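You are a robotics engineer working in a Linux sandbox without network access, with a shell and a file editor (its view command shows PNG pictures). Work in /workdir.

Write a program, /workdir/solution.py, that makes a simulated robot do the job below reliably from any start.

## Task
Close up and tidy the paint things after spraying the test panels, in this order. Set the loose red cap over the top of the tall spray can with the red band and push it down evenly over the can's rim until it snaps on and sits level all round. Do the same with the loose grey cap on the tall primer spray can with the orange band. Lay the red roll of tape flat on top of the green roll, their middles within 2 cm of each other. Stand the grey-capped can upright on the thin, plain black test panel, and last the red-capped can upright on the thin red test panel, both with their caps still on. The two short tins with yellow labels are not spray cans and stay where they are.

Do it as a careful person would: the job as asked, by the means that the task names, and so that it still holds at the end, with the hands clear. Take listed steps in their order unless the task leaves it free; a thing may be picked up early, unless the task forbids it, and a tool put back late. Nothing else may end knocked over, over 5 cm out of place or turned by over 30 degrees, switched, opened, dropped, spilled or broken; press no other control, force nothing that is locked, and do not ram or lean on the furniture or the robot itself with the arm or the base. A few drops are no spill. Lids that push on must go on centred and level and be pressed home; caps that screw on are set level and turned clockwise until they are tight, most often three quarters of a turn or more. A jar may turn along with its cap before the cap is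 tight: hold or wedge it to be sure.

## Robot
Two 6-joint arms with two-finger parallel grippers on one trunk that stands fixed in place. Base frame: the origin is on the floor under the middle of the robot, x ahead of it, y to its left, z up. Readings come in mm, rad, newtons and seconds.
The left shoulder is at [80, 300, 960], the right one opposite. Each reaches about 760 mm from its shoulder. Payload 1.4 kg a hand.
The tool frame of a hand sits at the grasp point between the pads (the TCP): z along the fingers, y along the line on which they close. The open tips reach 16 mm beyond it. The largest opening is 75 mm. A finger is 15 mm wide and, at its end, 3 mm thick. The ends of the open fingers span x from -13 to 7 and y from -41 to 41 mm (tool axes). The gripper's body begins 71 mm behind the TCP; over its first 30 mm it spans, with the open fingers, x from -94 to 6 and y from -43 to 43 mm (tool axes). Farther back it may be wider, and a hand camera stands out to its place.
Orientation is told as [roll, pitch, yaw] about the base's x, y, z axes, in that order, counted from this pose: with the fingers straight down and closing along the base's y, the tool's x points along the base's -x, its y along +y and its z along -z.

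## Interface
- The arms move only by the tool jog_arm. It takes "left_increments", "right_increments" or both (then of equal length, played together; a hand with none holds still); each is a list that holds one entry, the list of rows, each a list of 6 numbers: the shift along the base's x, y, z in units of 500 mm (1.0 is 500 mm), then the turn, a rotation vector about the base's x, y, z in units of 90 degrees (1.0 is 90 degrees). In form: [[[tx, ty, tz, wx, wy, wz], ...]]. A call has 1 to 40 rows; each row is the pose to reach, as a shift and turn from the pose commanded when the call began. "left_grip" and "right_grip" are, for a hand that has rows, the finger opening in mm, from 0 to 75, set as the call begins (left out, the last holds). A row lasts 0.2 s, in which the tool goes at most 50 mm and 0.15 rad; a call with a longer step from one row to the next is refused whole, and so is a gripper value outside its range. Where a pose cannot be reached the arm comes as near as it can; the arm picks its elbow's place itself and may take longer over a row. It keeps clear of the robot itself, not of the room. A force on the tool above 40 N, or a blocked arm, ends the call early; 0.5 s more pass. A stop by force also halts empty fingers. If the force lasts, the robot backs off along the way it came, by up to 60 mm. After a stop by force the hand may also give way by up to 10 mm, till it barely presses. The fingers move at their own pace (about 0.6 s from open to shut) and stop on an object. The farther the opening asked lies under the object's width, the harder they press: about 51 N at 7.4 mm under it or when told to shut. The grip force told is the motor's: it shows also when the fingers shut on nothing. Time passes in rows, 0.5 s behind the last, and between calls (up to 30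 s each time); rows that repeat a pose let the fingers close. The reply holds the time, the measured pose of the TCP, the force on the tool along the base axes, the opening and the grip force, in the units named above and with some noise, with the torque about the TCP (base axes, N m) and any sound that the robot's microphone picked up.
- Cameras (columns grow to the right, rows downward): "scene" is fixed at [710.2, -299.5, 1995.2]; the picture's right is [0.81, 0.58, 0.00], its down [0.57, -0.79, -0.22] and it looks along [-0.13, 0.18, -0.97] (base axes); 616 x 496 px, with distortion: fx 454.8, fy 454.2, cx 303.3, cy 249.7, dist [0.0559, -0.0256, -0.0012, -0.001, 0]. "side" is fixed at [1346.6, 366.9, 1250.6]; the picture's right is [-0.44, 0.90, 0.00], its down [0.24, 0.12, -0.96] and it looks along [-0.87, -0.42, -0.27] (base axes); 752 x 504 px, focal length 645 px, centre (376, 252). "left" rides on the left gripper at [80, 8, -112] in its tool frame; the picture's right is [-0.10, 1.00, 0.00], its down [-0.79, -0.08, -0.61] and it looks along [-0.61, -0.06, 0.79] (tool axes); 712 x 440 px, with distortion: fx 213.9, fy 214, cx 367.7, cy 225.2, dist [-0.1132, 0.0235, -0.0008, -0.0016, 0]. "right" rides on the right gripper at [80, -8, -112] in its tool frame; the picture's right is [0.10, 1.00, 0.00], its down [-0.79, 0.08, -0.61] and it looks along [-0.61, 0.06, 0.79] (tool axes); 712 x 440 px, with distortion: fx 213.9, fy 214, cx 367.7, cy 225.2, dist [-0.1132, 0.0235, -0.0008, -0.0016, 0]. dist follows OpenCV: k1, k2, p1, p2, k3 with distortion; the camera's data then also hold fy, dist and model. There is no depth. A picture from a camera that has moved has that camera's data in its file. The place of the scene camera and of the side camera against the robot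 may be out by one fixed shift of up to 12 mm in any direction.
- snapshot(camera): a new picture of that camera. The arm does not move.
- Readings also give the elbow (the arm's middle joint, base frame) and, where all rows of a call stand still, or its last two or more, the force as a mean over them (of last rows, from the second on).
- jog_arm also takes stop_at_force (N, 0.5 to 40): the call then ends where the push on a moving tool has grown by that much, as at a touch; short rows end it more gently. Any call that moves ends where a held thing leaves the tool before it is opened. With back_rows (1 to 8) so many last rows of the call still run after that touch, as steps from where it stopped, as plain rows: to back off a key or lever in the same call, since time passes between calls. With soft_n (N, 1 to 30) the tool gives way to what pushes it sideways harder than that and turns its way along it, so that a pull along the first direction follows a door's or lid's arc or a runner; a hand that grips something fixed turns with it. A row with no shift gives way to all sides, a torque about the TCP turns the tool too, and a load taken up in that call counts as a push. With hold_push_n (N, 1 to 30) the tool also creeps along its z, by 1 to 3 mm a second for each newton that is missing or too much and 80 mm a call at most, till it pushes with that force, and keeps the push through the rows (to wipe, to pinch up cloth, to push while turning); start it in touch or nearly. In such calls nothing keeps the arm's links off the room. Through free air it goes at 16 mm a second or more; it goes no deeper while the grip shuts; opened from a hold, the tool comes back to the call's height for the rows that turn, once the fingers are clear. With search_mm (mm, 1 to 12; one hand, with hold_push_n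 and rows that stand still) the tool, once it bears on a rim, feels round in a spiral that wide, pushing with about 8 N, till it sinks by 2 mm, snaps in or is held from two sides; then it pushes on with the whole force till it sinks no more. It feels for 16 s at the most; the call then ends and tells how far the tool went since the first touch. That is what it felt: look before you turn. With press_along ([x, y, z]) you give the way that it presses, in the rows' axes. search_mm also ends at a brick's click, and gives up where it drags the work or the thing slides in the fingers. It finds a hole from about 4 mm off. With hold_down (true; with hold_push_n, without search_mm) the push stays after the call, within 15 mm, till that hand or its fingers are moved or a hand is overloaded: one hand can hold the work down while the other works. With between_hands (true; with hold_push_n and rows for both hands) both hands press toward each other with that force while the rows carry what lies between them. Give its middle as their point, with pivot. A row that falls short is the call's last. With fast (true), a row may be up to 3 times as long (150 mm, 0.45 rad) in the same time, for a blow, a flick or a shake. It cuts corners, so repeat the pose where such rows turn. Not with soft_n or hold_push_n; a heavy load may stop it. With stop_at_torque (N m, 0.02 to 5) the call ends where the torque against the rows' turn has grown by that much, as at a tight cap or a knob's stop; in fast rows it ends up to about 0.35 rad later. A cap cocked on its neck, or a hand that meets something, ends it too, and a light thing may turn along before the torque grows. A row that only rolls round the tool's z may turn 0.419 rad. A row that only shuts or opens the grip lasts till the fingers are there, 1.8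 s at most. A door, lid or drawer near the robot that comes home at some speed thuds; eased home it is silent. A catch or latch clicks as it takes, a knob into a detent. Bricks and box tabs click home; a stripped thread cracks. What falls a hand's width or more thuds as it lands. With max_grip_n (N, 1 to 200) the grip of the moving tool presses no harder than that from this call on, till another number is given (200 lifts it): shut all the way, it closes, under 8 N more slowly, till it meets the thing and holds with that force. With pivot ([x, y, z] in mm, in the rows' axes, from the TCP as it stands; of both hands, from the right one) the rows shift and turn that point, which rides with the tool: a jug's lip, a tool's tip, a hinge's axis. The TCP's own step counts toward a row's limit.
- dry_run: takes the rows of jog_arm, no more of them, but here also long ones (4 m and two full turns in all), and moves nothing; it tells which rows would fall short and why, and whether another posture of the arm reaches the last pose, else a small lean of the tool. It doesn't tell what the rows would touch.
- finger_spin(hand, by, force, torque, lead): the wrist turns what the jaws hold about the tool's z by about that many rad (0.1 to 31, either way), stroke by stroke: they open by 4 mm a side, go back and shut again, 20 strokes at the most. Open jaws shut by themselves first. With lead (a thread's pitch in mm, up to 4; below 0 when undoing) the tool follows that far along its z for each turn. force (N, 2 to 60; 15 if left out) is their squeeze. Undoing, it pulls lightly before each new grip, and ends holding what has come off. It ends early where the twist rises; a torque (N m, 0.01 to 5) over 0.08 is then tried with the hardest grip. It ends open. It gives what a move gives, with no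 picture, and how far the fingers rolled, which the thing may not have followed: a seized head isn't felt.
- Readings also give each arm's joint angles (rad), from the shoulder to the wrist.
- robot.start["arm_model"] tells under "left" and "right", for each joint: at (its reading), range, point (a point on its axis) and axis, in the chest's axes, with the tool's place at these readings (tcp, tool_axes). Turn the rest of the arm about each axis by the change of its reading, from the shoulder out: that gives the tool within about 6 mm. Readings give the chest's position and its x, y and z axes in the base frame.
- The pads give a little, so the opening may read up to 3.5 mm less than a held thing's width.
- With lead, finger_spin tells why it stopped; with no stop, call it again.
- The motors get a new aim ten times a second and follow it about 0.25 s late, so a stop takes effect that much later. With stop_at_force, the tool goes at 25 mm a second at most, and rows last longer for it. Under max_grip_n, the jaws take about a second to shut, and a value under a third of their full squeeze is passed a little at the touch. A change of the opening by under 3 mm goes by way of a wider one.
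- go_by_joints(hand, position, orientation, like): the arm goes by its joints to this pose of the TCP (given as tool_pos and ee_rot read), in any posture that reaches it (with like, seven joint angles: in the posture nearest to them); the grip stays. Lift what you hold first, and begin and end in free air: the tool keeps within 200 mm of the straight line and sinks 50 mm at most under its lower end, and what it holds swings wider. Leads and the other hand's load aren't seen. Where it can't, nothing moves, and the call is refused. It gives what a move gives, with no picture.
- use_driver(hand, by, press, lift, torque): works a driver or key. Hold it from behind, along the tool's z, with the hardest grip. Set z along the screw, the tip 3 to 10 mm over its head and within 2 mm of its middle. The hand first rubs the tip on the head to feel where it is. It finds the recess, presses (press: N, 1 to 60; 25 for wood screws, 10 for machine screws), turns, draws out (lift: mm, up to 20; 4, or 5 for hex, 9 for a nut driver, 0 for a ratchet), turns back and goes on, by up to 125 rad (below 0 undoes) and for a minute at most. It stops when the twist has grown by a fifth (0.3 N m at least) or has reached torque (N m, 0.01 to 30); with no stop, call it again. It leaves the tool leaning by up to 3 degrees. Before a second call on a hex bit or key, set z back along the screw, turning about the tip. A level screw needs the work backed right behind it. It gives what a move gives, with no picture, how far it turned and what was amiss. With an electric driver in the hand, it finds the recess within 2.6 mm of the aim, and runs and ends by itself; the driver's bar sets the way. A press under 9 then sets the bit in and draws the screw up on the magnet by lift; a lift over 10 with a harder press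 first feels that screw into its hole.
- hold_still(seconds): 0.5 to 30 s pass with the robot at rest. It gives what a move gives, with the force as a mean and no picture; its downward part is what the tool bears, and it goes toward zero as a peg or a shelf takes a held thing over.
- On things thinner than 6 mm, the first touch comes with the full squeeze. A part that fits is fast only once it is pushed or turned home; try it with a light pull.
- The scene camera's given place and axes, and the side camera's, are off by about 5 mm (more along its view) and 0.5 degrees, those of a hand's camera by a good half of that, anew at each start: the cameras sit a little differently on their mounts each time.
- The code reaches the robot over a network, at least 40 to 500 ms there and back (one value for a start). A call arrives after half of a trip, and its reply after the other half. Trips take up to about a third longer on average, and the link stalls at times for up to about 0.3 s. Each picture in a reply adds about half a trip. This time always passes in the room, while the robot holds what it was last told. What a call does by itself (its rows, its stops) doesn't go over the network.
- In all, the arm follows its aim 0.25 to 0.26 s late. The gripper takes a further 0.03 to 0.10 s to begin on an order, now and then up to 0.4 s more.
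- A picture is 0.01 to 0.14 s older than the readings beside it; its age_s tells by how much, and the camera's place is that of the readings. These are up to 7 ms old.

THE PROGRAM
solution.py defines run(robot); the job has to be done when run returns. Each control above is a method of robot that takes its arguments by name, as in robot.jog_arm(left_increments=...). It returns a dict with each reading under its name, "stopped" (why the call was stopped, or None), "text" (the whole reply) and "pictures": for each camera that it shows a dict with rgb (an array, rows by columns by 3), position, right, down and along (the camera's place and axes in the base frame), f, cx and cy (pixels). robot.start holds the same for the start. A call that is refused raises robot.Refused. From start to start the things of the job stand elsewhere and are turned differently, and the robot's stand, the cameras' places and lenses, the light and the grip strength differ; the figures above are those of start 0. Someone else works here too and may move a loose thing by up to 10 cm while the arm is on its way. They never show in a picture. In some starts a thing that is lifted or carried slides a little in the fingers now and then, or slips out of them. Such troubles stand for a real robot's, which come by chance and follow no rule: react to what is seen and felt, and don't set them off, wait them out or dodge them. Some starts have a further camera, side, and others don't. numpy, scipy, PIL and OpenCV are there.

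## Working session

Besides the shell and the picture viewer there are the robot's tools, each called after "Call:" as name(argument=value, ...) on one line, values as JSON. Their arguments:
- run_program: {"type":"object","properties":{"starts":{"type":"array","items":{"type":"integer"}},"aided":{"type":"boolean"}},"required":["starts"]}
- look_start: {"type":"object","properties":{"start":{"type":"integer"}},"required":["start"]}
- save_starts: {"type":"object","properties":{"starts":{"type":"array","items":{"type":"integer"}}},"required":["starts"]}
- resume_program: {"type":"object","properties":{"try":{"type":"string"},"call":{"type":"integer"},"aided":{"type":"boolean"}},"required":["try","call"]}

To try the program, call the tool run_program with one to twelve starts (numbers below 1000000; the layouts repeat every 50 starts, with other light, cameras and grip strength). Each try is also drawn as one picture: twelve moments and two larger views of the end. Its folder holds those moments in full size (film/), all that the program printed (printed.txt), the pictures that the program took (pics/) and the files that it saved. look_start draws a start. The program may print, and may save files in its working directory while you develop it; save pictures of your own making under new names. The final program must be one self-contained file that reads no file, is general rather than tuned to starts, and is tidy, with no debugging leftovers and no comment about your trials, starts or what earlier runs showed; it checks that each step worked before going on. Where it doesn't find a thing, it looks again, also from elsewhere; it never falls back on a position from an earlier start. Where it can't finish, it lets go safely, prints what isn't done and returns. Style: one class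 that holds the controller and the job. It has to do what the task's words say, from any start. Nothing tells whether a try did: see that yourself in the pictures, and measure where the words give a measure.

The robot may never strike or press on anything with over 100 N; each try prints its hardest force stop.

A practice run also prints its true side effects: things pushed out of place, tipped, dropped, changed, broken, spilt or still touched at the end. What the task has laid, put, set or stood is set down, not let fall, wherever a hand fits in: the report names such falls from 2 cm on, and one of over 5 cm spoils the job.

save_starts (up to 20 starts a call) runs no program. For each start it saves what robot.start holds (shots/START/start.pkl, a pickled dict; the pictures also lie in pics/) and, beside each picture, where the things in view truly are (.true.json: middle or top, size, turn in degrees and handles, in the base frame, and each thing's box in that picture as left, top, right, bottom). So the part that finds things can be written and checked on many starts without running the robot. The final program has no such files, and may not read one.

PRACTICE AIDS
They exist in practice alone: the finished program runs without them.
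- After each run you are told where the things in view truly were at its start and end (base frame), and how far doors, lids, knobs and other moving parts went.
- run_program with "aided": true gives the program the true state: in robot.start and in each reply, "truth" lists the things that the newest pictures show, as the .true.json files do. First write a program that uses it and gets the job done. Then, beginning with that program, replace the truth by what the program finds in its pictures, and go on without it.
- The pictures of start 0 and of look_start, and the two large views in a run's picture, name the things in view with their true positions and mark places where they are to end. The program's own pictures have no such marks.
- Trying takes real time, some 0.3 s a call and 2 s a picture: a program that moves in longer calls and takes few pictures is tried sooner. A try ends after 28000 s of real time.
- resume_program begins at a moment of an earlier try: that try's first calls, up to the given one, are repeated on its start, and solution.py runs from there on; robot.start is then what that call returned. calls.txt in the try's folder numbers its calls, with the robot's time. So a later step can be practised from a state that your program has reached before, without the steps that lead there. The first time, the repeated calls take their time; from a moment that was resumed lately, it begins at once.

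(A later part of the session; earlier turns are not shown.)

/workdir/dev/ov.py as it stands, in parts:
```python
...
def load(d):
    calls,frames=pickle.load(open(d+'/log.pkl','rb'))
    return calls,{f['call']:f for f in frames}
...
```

```bash
cd /workdir && cat src/b_job.py
```

```text
# ---------------------------------------------------------------- the job

class Setback(Exception):
    """A step cannot go on as planned."""


class Stop(Setback):
    """The robot has ended a move early."""


class PaintJob:
    """The controller of both arms, the map of the table, and the job's steps."""

    def __init__(self, robot):
        self.robot, self.readings = robot, dict(robot.start)
        self.things, self.whites, self.front, self.sounds = {}, {}, None, ""
        self.slots = {"left": np.arange(9), "right": np.arange(9, 18), "scene": np.arange(18, 24)}
        self.add("red cap", round_shape(CAP, own="red"), CAP_STYLE, "red can", tin="red cap's tin")
        self.add("green tape", round_shape(TAPE, own="green"))
        self.add("red tape", round_shape(TAPE, own="red"), TAPE_STYLE, "green tape", tint=0.7)
        self.add("red panel", panel_shape("red"))
        self.add("black panel", panel_shape("black"))
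        for colour, band, panel in (("red", "red", "red panel"), ("grey", "orange", "black panel")):
            self.add(colour + " can", round_shape(BODY + DOME, band=band), CAN_STYLE, panel,
                     seat=SEAT, capped=round_shape(CAPPED, band=band, own=colour))
        self.add("grey cap", round_shape(CAP, own="grey"), CAP_STYLE, "grey can", tin="grey cap's tin")
        self.add("red cap's tin", round_shape(TIN))
        self.add("grey cap's tin", round_shape(TIN))
        # The state: joint errors and a shift for each arm, the scene camera's error, the things.
        self.state = np.zeros(24 + 3 * len(self.things))
        self.forget()
        chest = pose(square(np.array(robot.start["chest axes"]).T), robot.start["chest position"])
        self.arms = {hand: make_arm(robot.start["arm_model"][hand], chest) for hand in HANDS}
        for hand, arm in self.arms.items():
            arm.name, arm.held, arm.mount, arm.looked = hand, None, None, None
            self.read_joints(arm)
            arm.aim, arm.load, arm.drift = forward(arm, arm.joints), 0.0, np.zeros(6)

    def add(self, name, shape, style=None, goal=None, tin=None, seat=None, capped=None, tint=-1):
        """Enter a thing: goal is what it is to go on, seat the height at which it bears others,
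        tint how well its colour must match where its outline could be another thing's."""
        self.things[name] = SimpleNamespace(
            name=name, shape=shape, style=style, goal=goal, tin=tin, seat=seat or shape.height,
            capped=capped, tint=tint, level=0.0, known=False, grip=None,
            slots=np.arange(3) + 24 + 3 * len(self.things))

    def width(self, arm):
        return self.readings[arm.name + "_gripper_width"]

    def read_joints(self, arm):
        turn = Rotation.from_euler("xyz", self.readings[arm.name + "_ee_rot"]).as_matrix()
        told = pose(turn @ facing(0, np.pi / 2), self.readings[arm.name + "_tool_pos"])
        angles = np.array(self.readings[arm.name + "_joint angles"])[JOINTS]
        arm.joints = solve(arm, told, angles)[0]

    # ------------------------------------------------------------ the map

    def forget(self):
        """Begin the map anew; the last places only count as obstacles from here on."""
        doubts = np.r_[np.tile(np.r_[PLAY, 2, 2, 3], 2), 9, 9, 10, [0.6 * DEG] * 3]
        self.state[:24] = 0
        self.covariance = np.diag(np.r_[doubts, np.ones(len(self.state) - 24)] ** 2)
        for thing in self.things.values():
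            thing.known = False

    def saved(self):
        return (self.state.copy(), self.covariance.copy(),
                [(thing.level, thing.known) for thing in self.things.values()])

    def restore(self, state, covariance, marks):
        self.state, self.covariance = state.copy(), covariance.copy()
        for thing, (level, known) in zip(self.things.values(), marks):
            thing.level, thing.known = level, known

    def tool(self, arm, joints=None, state=None):
        """Where the tool truly is at these readings of the joints."""
        error = (self.state if state is None else state)[self.slots[arm.name]]
        joints = arm.joints if joints is None else joints
        return pose(place=error[6:]) @ forward(arm, joints + error[:6])

    def joints_for(self, arm, goal, seed, margin):
        error = self.state[self.slots[arm.name]]
        joints, miss = solve(arm, pose(place=-error[6:]) @ goal, seed + error[:6], margin)
        return joints - error[:6], miss

    def eye(self, view, state=None):
        state = self.state if state is None else state
        if view.arm is None:
            return shifted(view.given, state[view.slots])
        return self.tool(view.arm, view.joints, state) @ view.arm.mount

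    def stand(self, thing, state=None):
        x, y, yaw = (self.state if state is None else state)[thing.slots]
        return pose(rotation([0, 0, yaw]), (x, y, TABLE + thing.level))

    def place(self, thing, up=0.0):
        return self.stand(thing)[:3, 3] + [0, 0, up]

    def standing(self, *but):
        return [thing for thing in self.things.values()
                if thing.known and thing.grip is None and all(thing is not one for one in but)]

    def put_on_map(self, thing, place, level, doubt, yaw=0.0):
        slots = thing.slots
        self.state[slots] = [place[0], place[1], yaw]
        self.covariance[slots, :] = self.covariance[:, slots] = 0
        self.covariance[slots, slots] = np.square([doubt, doubt, 1e-3 if thing.shape.round else 0.1])
        thing.level = level

    def loosen(self, slots, doubt):
        self.covariance[slots, slots] += np.square(doubt)

    def expect(self, view, thing):
        """The thing's pose in the camera's frame, how that hangs on the state, and its doubt."""
        def relative(state):
            return inv(self.eye(view, state)) @ self.stand(thing, state)

        frame, slope = relative(self.state), np.zeros((6, len(self.state)))
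        for slot in (*view.slots, *thing.slots):
            nudge = 1e-3 * (np.arange(len(self.state)) == slot)
            slope[:, slot] = offset(relative(self.state + nudge), frame) / 1e-3
        return frame, slope, slope @ self.covariance @ slope.T + spread(frame, [0.4] * 3, [0.2] * 3)

    def fuse(self, view, thing, fit):
        """Iterated Kalman update with the fit of one thing."""
        before = self.state
        for _ in range(2):
            frame, slope, doubt = self.expect(view, thing)
            gain = self.covariance @ slope.T @ inv(np.eye(6) + fit.information @ doubt)
            news = offset(fit.frame, frame) + slope @ (self.state - before)
            self.state = before + gain @ (fit.information @ news + fit.pull)
        after = self.covariance - gain @ fit.information @ slope @ self.covariance
        self.covariance = (after + after.T) / 2

    # ------------------------------------------------------------ seeing

    def picture(self, camera):
        view = make_view(self.robot.snapshot(camera=camera)["pictures"][camera])
        if camera not in self.whites:
            self.whites[camera] = table_white(view)
        if self.front is None and camera == "scene":
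            self.front = table_front(view)
        develop(view, self.whites[camera])
        view.slots, view.arm, view.hand = self.slots[camera], self.arms.get(camera), []
        if view.arm:
            self.attach(view, view.arm)
        view.links = [link for arm in self.arms.values() if arm is not view.arm
                      for link in link_hulls(chain(arm, arm.joints)[1], self.tool(arm))]
        return view

    def attach(self, view, arm):
        """Tie a hand camera's view to its arm's posture and its fingers."""
        if arm.mount is None:
            arm.told = inv(view.given) @ forward(arm, arm.joints)
            fingers = locate(view, finger_shape(), arm.told, spread(arm.told, [3] * 3, [0.05] * 3))
            arm.mount = inv(fingers.frame if fingers and fingers.edges > 0.5 else arm.told)
        view.joints = arm.joints = solve(arm, view.given @ arm.told, arm.joints)[0]
        if arm.looked is not None:
            moved = abs(arm.joints - arm.looked)
            self.loosen(view.slots[:6], PLAY * 0.3 * np.minimum(1, 0.15 + moved + moved.max()))
        arm.looked = arm.joints
        finger = np.array(FINGER_EDGE + FINGER_ROOT) + [1, self.width(arm) / 2 - 37.5, 1]
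        view.hand = [(inv(arm.mount), hull(part)) for part in (finger, finger * [1, -1, 1], PALM)]

    def blockers(self, view, *but):
        """The solids that may hide things, each as its pose in the camera's frame and its hull."""
        solids = [(self.stand(thing), thing.shape.hull) for thing in self.standing(*but)
                  if thing.shape.round]
        solids += [(self.tool(arm) @ arm.held.grip, arm.held.shape.hull)
                   for arm in self.arms.values() if arm.held and all(arm.held is not one for one in but)]
        back = inv(self.eye(view))
        return [(back @ frame, planes) for frame, planes in solids + view.links] + view.hand

    def track(self, view, thing):
        """Fit a thing where the map has it, and take a good fit into the map."""
        frame, _, doubt = self.expect(view, thing)
        fit = locate(view, thing.shape, frame, doubt, self.blockers(view, thing))
        if fit:
            fit.good = fit.edges > 0.4 and fit.score > 0.6 and fit.surprise < 4.5
            if fit.good:
                self.fuse(view, thing, fit)
        return fit

    def fits(self, thing, views):
        return list(filter(None, (self.track(view, thing) for view in views)))

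    def is_gone(self, thing, views):
        self.loosen(thing.slots[:2], 1.5)
        return sum(fit.share * min(fit.edges - 0.4, fit.colour - thing.tint)
                   for fit in self.fits(thing, views)) < -0.1

    def evidence(self, thing, views):
        """How strongly the views show this very thing at its place; below 0 they speak against it."""
        fits = self.fits(thing, views)
        if max((fit.colour for fit in fits), default=0) < 0.35:
            return -1.0
        return sum(fit.share ** 2 * max(-0.25, fit.score - 0.55 - 0.1 * max(0, fit.surprise - 4))
                   for fit in fits)

    def haunts(self, thing, thorough):
        """Where to search for a thing: what to fit with it, its level, the patches and their size."""
        tin, goal = self.things.get(thing.tin), self.things.get(thing.goal)
        table = [patch for patch in product(range(self.front + 50, 850, 100), range(-600, 601, 100))
                 if np.hypot(patch[0] - 60, abs(patch[1]) - 300) < 800]
        if goal and goal.known:
            yield [thing], goal.level + goal.seat, [self.place(goal)[:2]], 50
        if tin:
            yield [thing, tin], tin.seat, table, 100
        if thorough or not tin:
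            yield [thing], 0.0, table, 100
        if thorough and self.place(thing)[0]:
            steps = product((-100, -50, 0, 50, 100), repeat=2)
            yield [thing], 0.0, [self.place(thing)[:2] + step for step in steps], 50

    def candidates(self, thing, view, parts, level, patches, size):
        """The likeliest few places (x, y, yaw) in one view that other things leave free."""
        taken = [(self.place(other)[:2], 55) for other in self.standing(*parts)
                 if other.shape.round == thing.shape.round and other.level + other.seat > level + 3
                 and level + thing.seat > other.level + 3]
        found = []
        for _, x, y, yaw in sweep(view, thing.shape, self.eye(view), TABLE + level, patches, size,
                                  self.blockers(view, *parts)):
            if len(found) < 4 and all(norm(spot - [x, y]) > gap for spot, gap in taken):
                taken.append((np.array([x, y]), 25))
                found.append((x, y, yaw))
        return found

    def find(self, thing, views, thorough):
        """Search for a thing, and map it where the evidence of all the views is best."""
        start = best = self.saved()
        most = 0.2 if thorough else 0.4
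        for (parts, level, patches, size), view in product(self.haunts(thing, thorough), views):
            for x, y, yaw in self.candidates(thing, view, parts, level, patches, size):
                evidence = []
                for part, height, doubt in zip(parts, (level, 0.0), (12, 4)):
                    self.put_on_map(part, (x, y), height, doubt, yaw)
                    part.known = True
                    evidence.append(self.evidence(part, sorted(views, key=lambda one: one is not view)))
                    x, y, _ = self.place(part)
                if evidence[0] > 0.1 and evidence[-1] > -0.2 and sum(evidence) > most:
                    most, best = sum(evidence), self.saved()
                self.restore(*start)
            if most > 0.6 and not thorough:
                break
        self.restore(*best)
        return most

    def register(self, scene, *views):
        """Find the hands' errors from the things that the scene camera shows plainly."""
        for thing in self.things.values():
            if not thing.known and not thing.capped and "tin" not in thing.name:
                self.find(thing, [scene], False)
        marks = self.standing()
        for view in views:
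            start, options = self.saved(), [(0.0, self.saved())]
            for first in marks:  # a wrong first fit misleads all that follow, so each gets its turn
                fits = [self.track(view, thing)
                        for thing in sorted(marks, key=lambda thing: thing is not first)]
                options.append((sum(fit.share * (fit.edges - 0.3) for fit in fits if fit and fit.good),
                                self.saved()))
                self.restore(*start)
            self.restore(*max(options, key=lambda option: option[0])[1])
        for thing in marks:
            thing.known = False

    def review(self):
        """Check the whole map with all the cameras. Tells whether anything has changed place."""
        self.readings.update(self.robot.hold_still(seconds=1.5))
        for arm in self.arms.values():
            self.read_joints(arm)
        views = [self.picture(camera) for camera in ("scene", *HANDS)]
        for view in views[1:]:
            self.check_grip(view)
        before = [(thing, self.place(thing)) for thing in self.standing()]
        if not before:
            self.register(*views)
        for thing, _ in before:
            thing.known = not self.is_gone(thing, views)
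        for thorough, thing in product((False, True), self.things.values()):
            if not thing.known and thing.grip is None:
                self.find(thing, views, thorough)
        return any(not thing.known or norm(self.place(thing) - place) > 8 for thing, place in before)

    def watch(self):
        """A setback if the scene camera shows that something has been moved."""
        views = [self.picture("scene")]
        if any(self.is_gone(thing, views) for thing in self.standing()) and self.review():
            raise Setback("something on the table has been moved")

    def look(self, arm, focus=None):
        """Update the map from the hand's camera. A setback if focus is not where it was."""
        view = self.picture(arm.name)
        self.check_grip(view)
        if focus:
            self.loosen(focus.slots[:2], 1.5)
        eye, lost = self.eye(view)[:3, 3], False
        for thing in sorted(self.standing(), key=lambda thing: (
                thing is not focus) * norm(self.place(thing) - eye))[:6]:
            fit = self.track(view, thing)
            lost |= thing is focus and not (fit and fit.good)
        if lost and self.review():
            raise Setback(f"the {focus.name} is not where it was")

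    def check_grip(self, view):
        """Measure how a held thing sits in the fingers. It counts as moved only on clear evidence."""
        thing, tool = view.arm.held, inv(view.arm.mount)
        if thing is None:
            return
        blockers = self.blockers(view, thing)

        def attempt(guess, slide, turn):
            doubt = spread(tool, (slide, 0.7, slide), (0.4, turn, 0.4), guess[:3, 3] - tool[:3, 3])
            return locate(view, thing.shape, guess, doubt, blockers)

        guess, needed = tool @ thing.grip, 0.4
        if thing.style.weight:  # a heavy thing may have slid a long way down
            fits = [(attempt(guess @ pose(place=(0, 0, -drop)), 3, 1), drop) for drop in range(0, 81, 10)]
            fit, drop = max(fits, key=lambda pair: pair[0].score - 0.05 * (pair[1] > 0) if pair[0] else -1)
            guess = guess @ pose(place=(0, 0, (inv(guess) @ fit.frame)[2, 3] if drop else 0))
        for slide, turn, lead in ((2.5, 0.1, 0.14), (5, 5, 0.03), (12, 15, 0)):
            fit = attempt(guess, slide, turn)
            if fit and fit.edges > needed:
                thing.grip = view.arm.mount @ fit.frame
            needed = max(needed, 0.5, fit.edges + lead if fit else 0)
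```

```bash
cd /workdir && cat dev/wrap.py && cat dev/h_slide.py && cat dev/blk2.py && cat build.sh && cat dev/lg.sh && ls runs | tail -30
```

```text
# ---- development only
import pickle as _pk, time as _time, builtins as _bi, traceback as _tb
np.set_printoptions(precision=1,suppress=True,linewidth=220)
class _Proxy:
    def __init__(s,r,log): s.r=r; s.start=r.start; s.Refused=r.Refused; s.log=log; s.calls=[('start',{},r.start)]; s.truth=r.start.get('truth'); s.t=0; s.npic=0
    def __getattr__(s,n):
        def f(**k):
            rep=getattr(s.r,n)(**k); s.calls.append((n,k,rep)); s.t=rep.get('t',s.t)
            if n=='snapshot': s.truth=rep.get('truth'); s.npic+=1
            else:
                x=[l for l in rep['text'].split('\n') if not l.startswith(('left','right','chest','t:'))]
                if x: s.log('   TEXT',x)
            return rep
        return f
_KIND={'cap':'lid','can':'spray can','tape':'insulating tape','panel':'paint test panel','tin':'small wax polish tin'}
_HOOK=None
def _dev(robot,out='log.txt',save=True):
    fo=open(out,'w')
    def log(*a): _bi.print('%3d %5.0f'%(len(px.calls)-1,px.t),*a,file=fo); fo.flush()
    px=_Proxy(robot,log); j=PaintJob(px); depth=[0]; frames=[]
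    global print
    print=lambda *a:(log('SAY',*a),_bi.print(int(px.t),*a))
    def true(t,p):
        c=[o for o in px.truth or [] if o['name']==_KIND[t.name.split()[-1]]]
        if not c: return None
        o=min(c,key=lambda o:norm(np.array(o['centre'])-p)); return o if norm(np.array(o['centre'])[:2]-p[:2])<60 else None
    def wrap(n,post):
        if not hasattr(j,n): return
        f=getattr(j,n)
        def g(*a,**k):
            if n in('find','register'): depth[0]+=1
            t0=_time.process_time()
            try: r=f(*a,**k)
            finally:
                if n in('find','register'): depth[0]-=1
            j._dt=_time.process_time()-t0
            post(r,*a,**k); return r
        setattr(j,n,g)
    def p_pic(v,c):
        v.dev=dict(call=len(px.calls)-1,fits=[]); frames.append(v.dev); v.cam=c
        if v.arm: log('PIC',c,'tool',j.tool(v.arm)[:3,3],'pitch %.1f'%(-np.arcsin(j.tool(v.arm)[2,2])/DEG),'dq',j.state[v.slots[:6]]/DEG,'w',j.width(v.arm))
        else: log('PIC',c)
    def p_track(fit,v,t):
        if fit and not depth[0]:
            o=true(t,j.place(t,t.shape.height/2)); v.dev['fits'].append((t.name,t.shape.height,fit.frame,fit.good))
            log('     %-14s %s %s e%.2f c%.2f s%.1f h%.1f'%(t.name,v.cam[0],'ok' if fit.good else '--',fit.edges,fit.colour,fit.surprise,fit.share),'err',None if o is None else (j.place(t)[:2]-o['centre'][:2]), '' if o is None or o['tilt']<1 else 'TILT %s'%o['tilt'])
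    def p_grip(_,v):
        arm=v.arm; t=arm.held
        if t is None: return
        fr=inv(arm.mount)@t.grip; m=render(v,t.shape,fr,j.blockers(v,t),2.5); fit=m and SimpleNamespace(frame=fr,edges=rate(v,m,np.zeros((1,6)),1.0)[0][0],colour=rate(v,m,np.zeros((1,6)),1.0)[1][0],surprise=0,share=m.share)
        P=j.tool(arm)@t.grip; hh={'cap':25.75,'can':89.5,'tape':9.5}[t.name.split()[-1]]; c=carry(P,[0,0,hh]); o=true(t,c)
        if fit: v.dev['fits'].append((t.name,t.shape.height,fit.frame,True))
        log('     HELD',t.name,'e%.2f c%.2f s%.1f h%.1f'%(fit.edges,fit.colour,fit.surprise,fit.share) if fit else None,'grip',carry(t.grip,[0,0,hh]),t.grip[:3,2]/DEG,'tilt',P[:2,2]/DEG,'err',None if o is None else (c-o['centre'],o['tilt']))
    def p_search(r,t,views,*a,**k):
        o=true(t,j.place(t,t.shape.height/2)); log('FIND',t.name,t.known,'%.2f'%(r or 0),j.place(t),None if o is None else j.place(t)[:2]-o['centre'][:2],'cpu %.1f'%j._dt)
    def p_follow(r,arm,st,*a,**k):
        e=offset(j.tool(arm),st[-1]); log('  move',arm.name[0],len(st),st[-1][:3,3],'miss',e[:3],e[3:]/DEG,'bur %.2f'%j.burden(arm) if arm.load else '','trim',offset(arm.aim,aim_for(arm,arm.joints,arm.load))*[1,1,1,1000,1000,1000])
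    wrap('picture',p_pic); wrap('track',p_track); wrap('check_grip',p_grip); wrap('find',p_search); wrap('follow',p_follow)
    wrap('plan',lambda r,t,*a:log('PLAN',t.name,'%.1f'%r[0],*([r[1].name,'pitch %.0f'%(-np.arcsin(inv(r[2])[2,2])/DEG),'heading %.0f'%(r[3]/DEG)] if r[0]>-1e9 else []),'cpu %.1f'%j._dt))
    wrap('travel',lambda r,*a,**k:log('TRAVEL','cpu %.1f'%j._dt))
    wrap('push',lambda r,arm,*f:log('PUSH',f,'%.1f'%r,j.tool(arm)[:3,3]))
    wrap('register',lambda r,*a:log('REGISTER',j.state[:6]/DEG,j.state[9:15]/DEG,'cpu %.1f'%j._dt))
    wrap('review',lambda r,*a:log('REVIEW',r))
    wrap('is_gone',lambda r,t,v:r and log('GONE',t.name,len(v)))
    wrap('set_jaws',lambda r,arm,o:log('JAWS',o,j.width(arm),j.tool(arm)[:3,3]))
    if _HOOK: _HOOK(j,px,log)
    t0=_time.process_time()
    try: j.run()
    except Exception: log(_tb.format_exc()); raise
    finally:
        log('END cpu',_time.process_time()-t0,'pics',px.npic); fo.close()
        if save:
            for n,k,r in px.calls:
                for p in r.get('pictures',{}).values(): p['rgb']=cv2.imencode('.png',np.ascontiguousarray(p['rgb']))[1]
            _pk.dump((px.calls,frames),open('log.pkl','wb'))
def run(robot): _dev(robot)

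def _HOOK(j,px,log):
    for c in('red','grey'):
        del j.things[c+' cap']; t=j.things[c+' can']; t.shape,t.seat=t.capped,t.capped.height
    def run():
        out=[]
        for arm in j.arms.values(): j.park(arm)
        j.review()
        for name in('grey can','red can'):
            t=j.things[name]; merit,arm,grip,heading=j.plan(t,j.place(j.things[t.goal],5))
            goal=lambda:tool_for(grip,j.place(t),heading)
            j.approach(arm,t,goal,t.style.grasp,(4,2)); j.settle(arm,goal(),2,15)
            for s in(0,9,17,25,33,43,58,78):
                j.settle(arm,backed(goal(),0,s),2.5,15); j.set_jaws(arm,0)
                v=j.picture(arm.name)
                out.append(dict(call=len(px.calls)-1,name=name,s=s,grip=inv(j.tool(arm))@j.stand(t),mount=arm.mount,hand=v.hand,white=j.whites[arm.name]))
                j.set_jaws(arm,75)
            j.follow(arm,[backed(j.tool(arm),90,10)]); j.park(arm)
        _pk.dump(out,open('slides.pkl','wb'))
    j.run=run
import sys,pickle,numpy as np
np.set_printoptions(precision=3,suppress=True,linewidth=200)
d=sys.argv[1]; calls,_=pickle.load(open(f'runs/{d}/log.pkl','rb'))
for i in map(int,sys.argv[2:]):
    n,k,r=calls[i]; print('---',i,n,r.get('t'),r.get('stopped'))
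    for h in('left','right'):
        if h+'_increments' in k:
            a=np.array(k[h+'_increments'][0])*np.r_[[500]*3,[np.pi/2]*3]; print(len(a),'rows'); print(a[:8]); 
            for key in('tool_pos','ee_rot','wrist_force','wrist_torque','joint angles','gripper_width'): print('  ',key,r[h+'_'+key])
#!/bin/bash
cd /workdir; cat src/a_core.py src/b_job.py src/c_move.py > dev/sol.py
if [ "$1" = final ]; then cp dev/sol.py solution.py; else cat dev/sol.py dev/wrap.py > solution.py; fi
python -c "import ast;ast.parse(open('solution.py').read())"
#!/bin/bash
# lg.sh rundir from to [pattern]
awk -v a=$2 -v b=$3 '$1>=a && $1<=b' runs/$1/log.txt | grep -E "${4:-move|PIC|SAY|TEXT|PUSH|JAWS|PLAN|TRAVEL|FIND|GONE|REVIEW|HELD}" | sed 's/ trim.*//; s/ dq.*//; s/  */ /g' | cut -c1-200
021_start20
021_start21
021_start3
021_start7
022_start21
022_start22
022_start23
022_start24
022_start25
022_start26
022_start27
022_start28
022_start29
022_start30
022_start31
022_start32
023_start21
024_start26
025_start23
025_start28
025_start29
025_start33
025_start34
025_start35
025_start36
025_start37
025_start38
025_start39
025_start72
025_start73
```

```bash
cd /workdir && python dev/blk2.py runs/025_start28 118 119 120 125 126 2>&1 | head -150; sed -n 115,135p runs/025_start28/calls.txt | cut -c1-220
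```

```text
Traceback (most recent call last):
  File "/workdir/dev/blk2.py", line 3, in <module>
    d=sys.argv[1]; calls,_=pickle.load(open(f'runs/{d}/log.pkl','rb'))
                                       ~~~~^^^^^^^^^^^^^^^^^^^^^^^^^^
FileNotFoundError: [Errno 2] No such file or directory: 'runs/runs/025_start28/log.pkl'
115 281.4 s jog_arm
116 283.0 s jog_arm
117 283.5 s snapshot
118 286.8 s jog_arm
119 288.8 s jog_arm
120 291.6 s jog_arm
121 294.0 s hold_still
122 294.5 s snapshot
123 295.4 s snapshot
124 296.3 s snapshot
125 303.8 s jog_arm
126 306.2 s hold_still
127 306.8 s snapshot
128 307.6 s snapshot
129 308.5 s snapshot
130 315.0 s jog_arm
131 317.4 s hold_still
132 317.9 s snapshot
133 318.7 s snapshot
134 319.5 s snapshot
135 325.7 s jog_arm
```

```bash
cd /workdir && python dev/blk2.py 025_start28 119 120 121 125 130 135 2>&1 | head -150; dev/lg.sh 025_start28 112 140; cat dev/blk3.py dev/blk4.py
```

```text
--- 119 jog_arm 288.8 None
4 rows
[[0. 0. 0. 0. 0. 0.]
 [0. 0. 0. 0. 0. 0.]
 [0. 0. 0. 0. 0. 0.]
 [0. 0. 0. 0. 0. 0.]]
   tool_pos [542.5, -83.9, 995.6]
   ee_rot [0.167, -1.428, 0.215]
   wrist_force [-4.2, -2.0, 0.8]
   wrist_torque [-0.03, -0.1, 0.03]
   joint angles [0.435, 0.264, 0.0, 2.147, -0.698, 1.62, 0.031]
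   gripper_width 65.3
--- 120 jog_arm 291.6 stopped in row 6 (right hand): the arm was blocked; the commanded pose is now the measured one
6 rows
[[ 3.325  1.506 29.118  0.034 -0.073 -0.   ]
 [ 6.65   3.012 58.237  0.068 -0.146 -0.001]
 [ 6.074  2.747 66.613  0.068 -0.146 -0.001]
 [ 5.352  2.414 76.6    0.068 -0.146 -0.001]
 [ 4.739  2.132 84.955  0.068 -0.146 -0.001]
 [ 4.458  2.002 88.459  0.068 -0.146 -0.001]]
   tool_pos [536.2, -87.8, 999.2]
   ee_rot [0.077, -1.344, 0.304]
   wrist_force [-0.4, -0.1, -1.9]
   wrist_torque [0.07, -0.04, -0.03]
   joint angles [0.433, 0.215, 0.0, 2.1, -0.518, 1.62, 0.03]
   gripper_width 65.3
--- 121 hold_still 294.0 None
--- 125 jog_arm 303.8 stopped in row 5 (right hand): the arm was blocked; the commanded pose is now the measured one
5 rows
[[-0.296 -0.136  8.869  0.003 -0.007 -0.   ]
 [-0.818 -0.377 16.387  0.003 -0.007 -0.   ]
 [-1.471 -0.678 25.349  0.004 -0.008 -0.   ]
 [-2.022 -0.932 32.847  0.004 -0.008 -0.   ]
 [-2.273 -1.048 35.991  0.004 -0.008 -0.   ]]
   tool_pos [527.5, -90.6, 998.1]
   ee_rot [0.066, -1.264, 0.316]
   wrist_force [-0.8, 0.1, -1.3]
   wrist_torque [-0.06, 0.12, 0.02]
   joint angles [0.433, 0.183, 0.0, 2.066, -0.372, 1.618, 0.035]
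   gripper_width 65.3
--- 130 jog_arm 315.0 stopped in row 5 (right hand): the arm was blocked; the commanded pose is now the measured one
5 rows
[[-0.35  -0.162  8.6    0.003 -0.007 -0.   ]
 [-0.832 -0.384 15.523  0.003 -0.007 -0.   ]
 [-1.431 -0.661 23.776  0.003 -0.008 -0.   ]
 [-1.937 -0.895 30.681  0.004 -0.008 -0.   ]
 [-2.166 -1.    33.576  0.004 -0.008 -0.   ]]
   tool_pos [519.6, -94.2, 997.1]
   ee_rot [0.057, -1.187, 0.325]
   wrist_force [-0.1, -1.1, -1.5]
   wrist_torque [0.08, -0.14, 0.01]
   joint angles [0.433, 0.162, 0.0, 2.026, -0.234, 1.614, 0.04]
   gripper_width 65.2
--- 135 jog_arm 325.7 None
4 rows
[[-0.474 -0.219  9.619  0.003 -0.007 -0.   ]
 [-1.093 -0.504 18.305  0.003 -0.007 -0.   ]
 [-1.718 -0.792 26.977  0.003 -0.008 -0.   ]
 [-2.003 -0.924 30.914  0.004 -0.008 -0.   ]]
   tool_pos [511.6, -98.3, 998.2]
   ee_rot [0.037, -1.112, 0.342]
   wrist_force [0.6, 0.6, -6.6]
   wrist_torque [0.12, -0.24, -0.01]
   joint angles [0.431, 0.147, 0.0, 1.976, -0.093, 1.614, 0.038]
   gripper_width 65.2
112 272 PIC right tool [ 397.2 -163.8 987.2] pitch 17.7
113 278 TEXT ['stops so far: 1']
113 278 move r 1 [ 473.8 -129.6 959. ] miss [-1.9 0.3 -1.6] [ 0.2 -0.1 0.4] 
114 278 PIC right tool [ 472. -129.2 957.4] pitch 17.9
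115 281 TEXT ['stops so far: 1']
115 281 move r 1 [ 515.7 -112.6 944. ] miss [ 1.9 -0.6 3.1] [ 0.1 -0.7 0. ] 
116 283 TEXT ['stops so far: 1']
116 283 move r 1 [ 515.7 -112.6 944. ] miss [-0.3 0.5 -1.5] [-0.2 0.3 -0.4] 
117 283 PIC right tool [ 515.2 -111.9 942.8] pitch 18.4
118 287 TEXT ['stops so far: 1']
118 287 move r 1 [547.3 -99.7 944. ] miss [-0.4 -1.3 -0.5] [-0. 0.1 0.2] 
119 289 TEXT ['stops so far: 1']
119 289 JAWS 0 65.3 [ 547.1 -101.2 943.3]
120 292 TEXT ['stops so far: 2', 'stopped in row 6 (right hand): the arm was blocked; the commanded pose is now the measured one']
120 292 SAY Setback: the right arm stopped in row 6 (right hand): the arm was blocked; the commanded pose is now the measured one.
121 294 TEXT ['stops so far: 2']
122 294 PIC scene
123 294 PIC left tool [ 343.8 259.3 1090.2] pitch 41.7
124 294 PIC right tool [ 538.3 -105.9 948.6] pitch 23.1
124 294 HELD grey can e0.73 c0.50 s0.0 h0.6 grip [ 3.4 -0. 4.8] [-54.4 -0. -17.9] tilt [4.5 1.9] err (array([-16.8, -6.8, 1.6]), 5)
124 294 REVIEW False
125 304 TEXT ['stops so far: 3', 'stopped in row 5 (right hand): the arm was blocked; the commanded pose is now the measured one']
125 304 SAY Setback: the right arm stopped in row 5 (right hand): the arm was blocked; the commanded pose is now the measured one.
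126 306 TEXT ['stops so far: 3']
127 306 PIC scene
128 306 PIC left tool [ 342.5 259.4 1092.6] pitch 41.3
129 306 PIC right tool [ 525.1 -108.6 948.2] pitch 28.1
129 306 HELD grey can e0.76 c0.50 s0.0 h0.5 grip [ 3.3 -0.1 4.8] [-54.4 -0. -17.9] tilt [9.3 3.3] err (array([-19.4, -5.5, 0. ]), 9)
129 306 REVIEW False
130 315 TEXT ['stops so far: 4', 'stopped in row 5 (right hand): the arm was blocked; the commanded pose is now the measured one']
130 315 SAY Setback: the right arm stopped in row 5 (right hand): the arm was blocked; the commanded pose is now the measured one.
131 317 TEXT ['stops so far: 4']
132 317 PIC scene
133 317 PIC left tool [ 342. 259.5 1092.6] pitch 41.3
134 317 PIC right tool [ 515.2 -112.5 949.7] pitch 32.3
134 317 HELD grey can e0.76 c0.50 s0.0 h0.5 grip [ 3.3 -0. 4.7] [-54.4 -0. -17.9] tilt [13.2 4.7] err (array([-18.8, -5.6, -0.7]), 14)
134 317 REVIEW False
135 326 TEXT ['stops so far: 4']
135 326 move r 1 [ 515.4 -112.5 975.2] miss [-10.1 -5. -21.7] [-1.7 4. -0.1] bur 1.64
136 326 PIC right tool [ 505.1 -117.4 953.3] pitch 36.6
136 326 HELD grey can e0.76 c0.50 s0.0 h0.6 grip [ 3.4 -0. 4.8] [-54.4 -0. -17.9] tilt [16.9 6.4] err (array([-17.3, -5.6, 2.7]), 18)
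137 333 TEXT ['stops so far: 5', 'stopped in row 4 (right hand): the arm was blocked; the commanded pose is now the measured one']
137 333 SAY Setback: the right arm stopped in row 4 (right hand): the arm was blocked; the commanded pose is now the measured one.
138 336 TEXT ['stops so far: 5']
139 336 PIC scene
140 336 PIC left tool [ 341.8 259.5 1092.5] pitch 41.2
import sys,pickle,glob,numpy as np
sys.path.insert(0,'dev'); from sol import *
np.set_printoptions(precision=2,suppress=True,linewidth=200)
def P(r,h): return pose(Rotation.from_euler('xyz',r[h+'_ee_rot']).as_matrix()@facing(0,np.pi/2),r[h+'_tool_pos'])
R=[]
for d in sorted(glob.glob('runs/01[2-9]*')+glob.glob('runs/02*')):
    try: calls,fr=pickle.load(open(d+'/log.pkl','rb'))
    except Exception: continue
    st=calls[0][2]
    if 'arm_model' not in st: continue
    chest = pose(square(np.array(st["chest axes"]).T), st["chest position"])
    arms={h:make_arm(st['arm_model'][h],chest) for h in HANDS}
    cmd={h:P(st,h) for h in HANDS}; last=dict(cmd)
    for i,(n,k,r) in enumerate(calls):
        if n!='jog_arm': continue
        for h in HANDS:
            if h+'_increments' in k:
                rows=np.array(k[h+'_increments'][0])*np.repeat([500,90*DEG],3)
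                s=r['stopped']; row=int(s.split('row ')[1].split()[0]) if s and 'row ' in s else len(rows)
                before=cmd[h]; cmd[h]=shifted(cmd[h],rows[row-1]); m=P(r,h); e=offset(cmd[h],m)
                q=np.array(r[h+'_joint angles'])[JOINTS]; qc,miss=solve(arms[h],cmd[h],q)
                mv=offset(m,last[h]); c=rows[row-1]
                R.append(dict(d=d[5:],i=i,n=len(rows),row=row,s=s,e=e,dq=qc-q,miss=miss,mv=mv,c=c,F=r[h+'_wrist_force'],q=q,h=h,t=r['t'],w=r[h+'_gripper_width'],e0=offset(before,last[h])))
                last[h]=m
                if s: cmd[h]=m
pickle.dump(R,open('dev/blk.pkl','wb'))
print(len(R))
for x in R:
    if x['s']: print(x['d'],x['i'],x['row'],x['n'],'blk' if 'blocked' in x['s'] else x['s'][:60],'e %.0f %.2f'%(norm(x['e'][:3]),norm(x['e'][3:])),'dq',x['dq'],'cmd %.0f %.2f'%(norm(x['c'][:3]),norm(x['c'][3:])),'mv %.1f %.3f'%(norm(x['mv'][:3]),norm(x['mv'][3:])),'along %.2f'%(x['mv'][:3]@x['c'][:3]/(x['c'][:3]@x['c'][:3]+1e-9)))
import pickle,numpy as np
from numpy.linalg import norm
np.set_printoptions(precision=2,suppress=True,linewidth=200)
R=pickle.load(open('dev/blk.pkl','rb'))
def sh(x): print(x['d'],x['i'],x['row'],x['n'],'BLK' if x['s'] else '   ','e %.0f %.2f'%(norm(x['e'][:3]),norm(x['e'][3:])),'e0 %.0f'%norm(x['e0'][:3]),'cmd %.0f %.2f'%(norm(x['c'][:3]),norm(x['c'][3:])),'mv %.1f %.3f'%(norm(x['mv'][:3]),norm(x['mv'][3:])),'along %.2f'%(x['mv'][:3]@x['c'][:3]/(x['c'][:3]@x['c'][:3]+1e-9)),'cz %.0f'%x['c'][2],'F',x['F'])
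ok=[x for x in R if not x['s']]
print('largest lag'); [sh(x) for x in sorted(ok,key=lambda x:-norm(x['e'][:3]))[:12]]
print('least moved with cmd>24'); [sh(x) for x in sorted([x for x in ok if norm(x['c'][:3])>24],key=lambda x:norm(x['mv'][:3]))[:14]]
print('least along with cmd>45'); [sh(x) for x in sorted([x for x in ok if norm(x['c'][:3])>45],key=lambda x:x['mv'][:3]@x['c'][:3]/(x['c'][:3]@x['c'][:3]))[:14]]
print('ratio')
ok2=[x for x in ok if not x['d'].startswith('015_start7') and norm(x['e'][:3])>26 and norm(x['e'][:3])-norm(x['e0'][:3])>12]
f=lambda x:(norm(x['e'][:3])-norm(x['e0'][:3]))/norm(x['c'][:3])
for x in sorted(ok2,key=lambda x:-norm(x['e'][:3]))[:8]: print('%.2f'%f(x),end=' '); sh(x)
print()
for x in sorted([x for x in ok2 if norm(x['e'][:3])>28.5],key=lambda x:-f(x))[:22]: print('%.2f'%f(x),end=' '); sh(x)
```

```bash
cd /workdir && export OMP_NUM_THREADS=1 && python dev/blk3.py | grep -v "^015_start7\|^01[2-4]" | cut -c1-190 | head -40; python dev/blk4.py | sed -n 14,44p | cut -c1-150
```

```text
5407
015_start3 328 26 26 blk e 145 0.38 dq [-0.01  0.13 -0.06  0.31 -0.   -0.03] cmd 136 0.27 mv 21.3 0.027 along 0.16
015_start3 329 11 40 stopped in row 11 (left hand): the held thing left the tool; e 14 0.04 dq [ 0.   -0.05  0.12 -0.11 -0.01  0.01] cmd 76 0.15 mv 65.8 0.113 along 0.86
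022_start22 133 6 6 blk e 83 0.22 dq [ 0.   -0.05 -0.05 -0.12  0.    0.  ] cmd 90 0.15 mv 8.6 0.086 along 0.03
022_start28 66 4 4 blk e 29 0.09 dq [ 0.   -0.02 -0.01 -0.06  0.   -0.  ] cmd 30 0.08 mv 0.8 0.002 along -0.00
022_start28 71 5 5 blk e 60 0.19 dq [ 0.   -0.05 -0.02 -0.11  0.    0.  ] cmd 74 0.02 mv 56.2 0.175 along 0.46
022_start28 336 4 4 blk e 7 0.01 dq [-0.   -0.02  0.04 -0.01 -0.   -0.01] cmd 36 0.12 mv 7.4 0.010 along 0.06
025_start28 72 4 4 blk e 26 0.08 dq [ 0.   -0.01 -0.01 -0.05 -0.   -0.  ] cmd 26 0.08 mv 0.7 0.002 along -0.02
025_start28 120 6 6 blk e 82 0.24 dq [ 0.   -0.05 -0.04 -0.14  0.    0.01] cmd 89 0.16 mv 8.2 0.086 along 0.04
025_start28 125 5 5 blk e 38 0.09 dq [-0.   -0.04 -0.03 -0.02  0.   -0.01] cmd 36 0.01 mv 9.2 0.080 along -0.01
025_start28 130 5 5 blk e 35 0.09 dq [-0.   -0.04 -0.03 -0.02  0.   -0.  ] cmd 34 0.01 mv 8.7 0.077 along -0.01
025_start28 137 4 4 blk e 62 0.19 dq [ 0.   -0.05 -0.04 -0.11  0.   -0.01] cmd 25 0.02 mv 18.1 0.128 along -0.07
025_start28 148 6 6 blk e 43 0.14 dq [-0.01 -0.05 -0.01 -0.08 -0.01  0.  ] cmd 62 0.16 mv 64.2 0.125 along 0.92
025_start28 155 5 5 blk e 38 0.12 dq [-0.01 -0.04 -0.01 -0.06  0.   -0.  ] cmd 49 0.14 mv 45.6 0.084 along 0.81
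025_start28 162 5 5 blk e 28 0.10 dq [-0.01 -0.03 -0.   -0.06 -0.   -0.  ] cmd 50 0.16 mv 44.9 0.110 along 0.87
025_start28 169 8 8 blk e 44 0.15 dq [-0.01 -0.03 -0.01 -0.1  -0.01  0.  ] cmd 52 0.21 mv 49.1 0.136 along 0.85
025_start28 174 4 4 blk e 39 0.11 dq [ 0.   -0.04 -0.02 -0.05  0.    0.  ] cmd 28 0.01 mv 15.3 0.103 along -0.34
025_start28 179 6 6 blk e 32 0.11 dq [-0.01 -0.03 -0.01 -0.07 -0.    0.  ] cmd 37 0.21 mv 26.2 0.101 along 0.37
025_start28 184 4 4 blk e 33 0.08 dq [-0.   -0.03 -0.03 -0.01 -0.    0.  ] cmd 29 0.01 mv 9.5 0.069 along -0.07
025_start28 191 6 6 blk e 46 0.16 dq [-0.   -0.03 -0.01 -0.13  0.    0.  ] cmd 34 0.21 mv 18.2 0.116 along 0.47
025_start28 198 6 6 blk e 38 0.13 dq [-0.01 -0.03 -0.01 -0.09 -0.    0.  ] cmd 26 0.17 mv 11.3 0.086 along 0.32
025_start28 203 4 4 blk e 34 0.09 dq [ 0.   -0.04 -0.03 -0.02  0.    0.  ] cmd 26 0.01 mv 12.1 0.079 along -0.25
025_start28 210 6 6 blk e 44 0.15 dq [ 0.01 -0.05 -0.01 -0.1  -0.   -0.  ] cmd 59 0.16 mv 67.1 0.117 along 1.04
025_start29 163 6 6 blk e 91 0.22 dq [-0.   -0.06 -0.05 -0.12 -0.   -0.  ] cmd 101 0.17 mv 6.7 0.072 along 0.03
least moved with cmd>24
022_start21 35 4 4     e 27 0.08 e0 1 cmd 27 0.08 mv 0.5 0.003 along 0.02 cz 25 F [-4.2, 1.2, -3.8]
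022_start29 34 24 24     e 1 0.01 e0 24 cmd 24 0.07 mv 0.6 0.011 along -0.02 cz 24 F [-10.6, 6.6, -3.5]
025_start39 31 4 4     e 1 0.00 e0 25 cmd 25 0.07 mv 0.8 0.003 along 0.03 cz -24 F [-2.3, 1.2, -0.6]
022_start30 30 4 4     e 1 0.00 e0 25 cmd 25 0.08 mv 0.8 0.004 along 0.03 cz -23 F [2.0, 0.1, -0.3]
015_start9 61 4 4     e 1 0.00 e0 27 cmd 27 0.08 mv 0.8 0.004 along 0.03 cz -26 F [-2.6, -1.8, -0.9]
025_start33 38 4 4     e 1 0.00 e0 25 cmd 25 0.07 mv 0.8 0.004 along 0.03 cz -24 F [5.1, -1.9, 1.8]
021_start15 61 4 4     e 1 0.00 e0 25 cmd 25 0.08 mv 0.8 0.003 along 0.03 cz -24 F [-0.6, 0.3, -0.4]
015_start7 266 22 22     e 38 0.11 e0 95 cmd 72 0.01 mv 0.8 0.002 along 0.00 cz -9 F [4.0, -0.7, -6.3]
022_start30 29 4 4     e 25 0.08 e0 2 cmd 25 0.08 mv 0.8 0.004 along 0.03 cz 23 F [3.7, -0.9, -0.6]
015_start11 30 4 4     e 28 0.08 e0 1 cmd 28 0.08 mv 0.8 0.005 along 0.03 cz 27 F [-4.0, 1.7, -4.5]
022_start25 29 4 4     e 1 0.00 e0 28 cmd 28 0.08 mv 0.9 0.003 along 0.03 cz -27 F [2.0, -1.4, 0.4]
025_start37 31 4 4     e 24 0.07 e0 1 cmd 25 0.07 mv 0.9 0.005 along 0.04 cz 24 F [-3.7, 1.8, -4.7]
025_start29 36 4 4     e 1 0.00 e0 31 cmd 31 0.08 mv 0.9 0.002 along 0.03 cz -31 F [-0.7, 0.0, -1.1]
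015_start3 64 4 4     e 1 0.00 e0 26 cmd 26 0.08 mv 0.9 0.005 along 0.03 cz -24 F [1.8, 1.7, 1.1]
least along with cmd>45
015_start7 299 16 16     e 194 0.19 e0 114 cmd 60 0.09 mv 22.7 0.052 along -0.37 cz -60 F [-4.1, 0.6, -1.6]
015_start7 188 18 18     e 72 0.03 e0 0 cmd 69 0.03 mv 15.8 0.054 along -0.01 cz 4 F [10.6, -1.3, -6.1]
015_start7 266 22 22     e 38 0.11 e0 95 cmd 72 0.01 mv 0.8 0.002 along 0.00 cz -9 F [4.0, -0.7, -6.3]
015_start7 295 22 22     e 171 0.14 e0 161 cmd 70 0.01 mv 1.2 0.005 along 0.01 cz 5 F [5.2, -0.4, -5.2]
015_start7 263 17 17     e 95 0.12 e0 34 cmd 70 0.00 mv 11.9 0.007 along 0.01 cz -1 F [-3.3, 0.9, -6.7]
015_start7 323 40 40     e 308 0.95 e0 210 cmd 342 0.78 mv 7.5 0.013 along 0.01 cz 132 F [-3.9, 0.1, -4.9]
012_start5 116 2 2     e 16 0.03 e0 34 cmd 51 0.15 mv 1.6 0.000 along 0.03 cz -48 F [0.5, -1.0, 3.6]
021_start19 177 6 6     e 18 0.06 e0 35 cmd 55 0.19 mv 2.0 0.009 along 0.03 cz -51 F [0.4, 0.2, 1.2]
021_start17 159 6 6     e 22 0.06 e0 39 cmd 63 0.19 mv 2.3 0.008 along 0.03 cz -58 F [1.6, 0.4, 2.5]
012_start4 130 2 2     e 12 0.01 e0 36 cmd 49 0.14 mv 1.7 0.003 along 0.04 cz -46 F [0.4, 0.2, 4.8]
015_start9 120 6 6     e 22 0.06 e0 37 cmd 61 0.19 mv 2.3 0.009 along 0.04 cz -57 F [-3.1, 0.0, 3.9]
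021_start18 140 6 6     e 23 0.06 e0 39 cmd 64 0.19 mv 2.5 0.008 along 0.04 cz -62 F [4.5, -1.9, 1.8]
021_start17 128 6 6     e 22 0.06 e0 39 cmd 64 0.19 mv 2.6 0.009 along 0.04 cz -60 F [3.1, 0.5, 1.9]
021_start14 114 6 6     e 20 0.06 e0 36 cmd 58 0.19 mv 2.8 0.008 along 0.04 cz -54 F [0.2, -0.1, 2.2]
ratio
```

```bash
cd /workdir && export OMP_NUM_THREADS=1 && cat > dev/blk5.py <<'E'
import pickle,numpy as np
from numpy.linalg import norm
np.set_printoptions(precision=3,suppress=True,linewidth=200)
R=pickle.load(open('dev/blk.pkl','rb'))
bad={x['d'] for x in R if x['s']}|{'015_start7'}
first={}
for x in R:
    if x['s']: first.setdefault(x['d'],x['i'])
ok=[x for x in R if not x['s'] and x['i']<first.get(x['d'],1e9) and x['d']!='015_start7']
def sh(x):
    s=x['e']+x['mv']
    print(x['d'],x['i'],x['n'],'e %.1f %.3f'%(norm(x['e'][:3]),norm(x['e'][3:])),'start %.1f %.3f'%(norm(s[:3]),norm(s[3:])),'cmd %.0f %.3f'%(norm(x['c'][:3]),norm(x['c'][3:])),'dq',x['dq'],'F',x['F'])
L=[x for x in ok if norm(x['e'][3:])>0.1]
print(len(L),'rot lag grew most'); [sh(x) for x in sorted(L,key=lambda x:norm((x['e']+x['mv'])[3:])-norm(x['e'][3:]))[:10]]
L2=[x for x in L if norm(x['c'][3:])>0.1]
print(len(L2),'with cmd rot>0.1'); [sh(x) for x in sorted(L2,key=lambda x:norm((x['e']+x['mv'])[3:])-norm(x['e'][3:]))[:8]]
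L=[x for x in ok if norm(x['e'][:3])>25]
print(len(L),'pos lag grew most'); [sh(x) for x in sorted(L,key=lambda x:norm((x['e']+x['mv'])[:3])-norm(x['e'][:3]))[:8]]
print('largest rot lag'); [sh(x) for x in sorted(ok,key=lambda x:-norm(x['e'][3:]))[:6]]
E
python dev/blk5.py
```

```text
822 rot lag grew most
012_start0 152 4 e 70.3 0.168 start 78.0 0.123 cmd 86 0.135 dq [-0.    -0.051 -0.037 -0.079 -0.001  0.002] F [-8.3, 2.8, -6.5]
012_start5 107 4 e 57.7 0.152 start 69.2 0.108 cmd 75 0.121 dq [-0.004 -0.052 -0.027 -0.075  0.004 -0.003] F [-3.6, -1.3, -6.6]
012_start5 131 4 e 67.6 0.165 start 75.5 0.123 cmd 82 0.134 dq [ 0.005 -0.052 -0.041 -0.073  0.008  0.003] F [-0.2, -0.7, -8.1]
022_start29 107 10 e 49.9 0.133 start 80.8 0.092 cmd 66 0.002 dq [ 0.002 -0.051 -0.006 -0.078  0.004  0.002] F [6.4, 1.7, -3.6]
012_start0 117 4 e 63.9 0.164 start 75.8 0.124 cmd 79 0.133 dq [ 0.001 -0.053 -0.032 -0.079 -0.     0.001] F [-3.5, -1.3, -7.5]
022_start30 140 8 e 45.4 0.141 start 88.0 0.104 cmd 74 0.018 dq [ 0.    -0.013 -0.039 -0.088  0.001 -0.002] F [-2.4, -0.8, -1.5]
012_start1 119 4 e 66.0 0.163 start 76.8 0.126 cmd 80 0.132 dq [-0.002 -0.049 -0.04  -0.073 -0.001 -0.001] F [1.8, 0.0, -7.6]
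021_start19 111 6 e 68.3 0.166 start 84.2 0.130 cmd 90 0.143 dq [-0.001 -0.059 -0.032 -0.076  0.003 -0.003] F [1.1, 0.2, -7.1]
012_start4 118 4 e 59.7 0.151 start 72.6 0.115 cmd 75 0.119 dq [-0.005 -0.047 -0.04  -0.062  0.006 -0.005] F [-0.5, 0.5, -7.2]
012_start8 103 4 e 53.9 0.149 start 70.7 0.114 cmd 74 0.127 dq [ 0.002 -0.04  -0.033 -0.076  0.002  0.003] F [0.1, -0.6, -6.6]
314 with cmd rot>0.1
012_start0 152 4 e 70.3 0.168 start 78.0 0.123 cmd 86 0.135 dq [-0.    -0.051 -0.037 -0.079 -0.001  0.002] F [-8.3, 2.8, -6.5]
012_start5 107 4 e 57.7 0.152 start 69.2 0.108 cmd 75 0.121 dq [-0.004 -0.052 -0.027 -0.075  0.004 -0.003] F [-3.6, -1.3, -6.6]
012_start5 131 4 e 67.6 0.165 start 75.5 0.123 cmd 82 0.134 dq [ 0.005 -0.052 -0.041 -0.073  0.008  0.003] F [-0.2, -0.7, -8.1]
012_start0 117 4 e 63.9 0.164 start 75.8 0.124 cmd 79 0.133 dq [ 0.001 -0.053 -0.032 -0.079 -0.     0.001] F [-3.5, -1.3, -7.5]
012_start1 119 4 e 66.0 0.163 start 76.8 0.126 cmd 80 0.132 dq [-0.002 -0.049 -0.04  -0.073 -0.001 -0.001] F [1.8, 0.0, -7.6]
021_start19 111 6 e 68.3 0.166 start 84.2 0.130 cmd 90 0.143 dq [-0.001 -0.059 -0.032 -0.076  0.003 -0.003] F [1.1, 0.2, -7.1]
012_start4 118 4 e 59.7 0.151 start 72.6 0.115 cmd 75 0.119 dq [-0.005 -0.047 -0.04  -0.062  0.006 -0.005] F [-0.5, 0.5, -7.2]
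012_start8 103 4 e 53.9 0.149 start 70.7 0.114 cmd 74 0.127 dq [ 0.002 -0.04  -0.033 -0.076  0.002  0.003] F [0.1, -0.6, -6.6]
932 pos lag grew most
021_start7 116 4 e 40.8 0.133 start 18.7 0.133 cmd 30 0.009 dq [-0.005 -0.015 -0.016 -0.1   -0.002 -0.001] F [1.5, 0.8, -1.4]
021_start18 132 4 e 40.5 0.132 start 18.6 0.129 cmd 28 0.016 dq [-0.002 -0.016 -0.015 -0.101  0.003 -0.006] F [-2.0, 1.7, -2.6]
012_start0 159 2 e 42.5 0.134 start 20.7 0.138 cmd 17 0.026 dq [-0.002 -0.016 -0.021 -0.098 -0.002  0.003] F [-1.9, -0.2, -1.6]
022_start30 106 4 e 35.8 0.130 start 14.4 0.120 cmd 35 0.033 dq [ 0.003 -0.016 -0.009 -0.104 -0.001 -0.01 ] F [0.1, -0.4, -0.5]
022_start30 113 7 e 36.6 0.124 start 15.3 0.126 cmd 23 0.009 dq [ 0.    -0.013 -0.015 -0.097 -0.004  0.004] F [0.6, 0.8, -0.6]
022_start24 107 4 e 38.6 0.131 start 17.5 0.131 cmd 29 0.014 dq [-0.002 -0.015 -0.011 -0.103  0.002 -0.006] F [0.0, -0.2, -2.6]
025_start37 124 7 e 36.8 0.126 start 16.2 0.126 cmd 24 0.011 dq [ 0.002 -0.013 -0.011 -0.101  0.004  0.004] F [0.4, 0.1, -0.6]
022_start22 116 7 e 39.9 0.123 start 19.3 0.120 cmd 23 0.008 dq [-0.003 -0.016 -0.018 -0.09  -0.002 -0.003] F [-0.4, -0.3, -1.4]
largest rot lag
012_start4 160 1 e 57.6 0.169 start 63.4 0.182 cmd 12 0.032 dq [-0.003 -0.04  -0.033 -0.098 -0.004 -0.001] F [-0.9, 0.7, -8.5]
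025_start72 126 3 e 69.4 0.169 start 71.6 0.170 cmd 6 0.012 dq [-0.001 -0.053 -0.036 -0.082 -0.001  0.003] F [1.6, -0.1, -7.3]
012_start0 152 4 e 70.3 0.168 start 78.0 0.123 cmd 86 0.135 dq [-0.    -0.051 -0.037 -0.079 -0.001  0.002] F [-8.3, 2.8, -6.5]
021_start7 108 6 e 70.3 0.167 start 86.1 0.133 cmd 93 0.143 dq [-0.002 -0.054 -0.037 -0.076 -0.001  0.003] F [-0.5, -0.3, -7.6]
025_start72 145 6 e 64.4 0.167 start 89.4 0.151 cmd 95 0.163 dq [ 0.002 -0.046 -0.033 -0.086 -0.002  0.004] F [1.1, 1.2, -8.1]
025_start36 206 4 e 58.9 0.166 start 62.8 0.162 cmd 31 0.001 dq [ 0.003 -0.052 -0.007 -0.106  0.003 -0.001] F [6.6, -1.6, -4.3]
```

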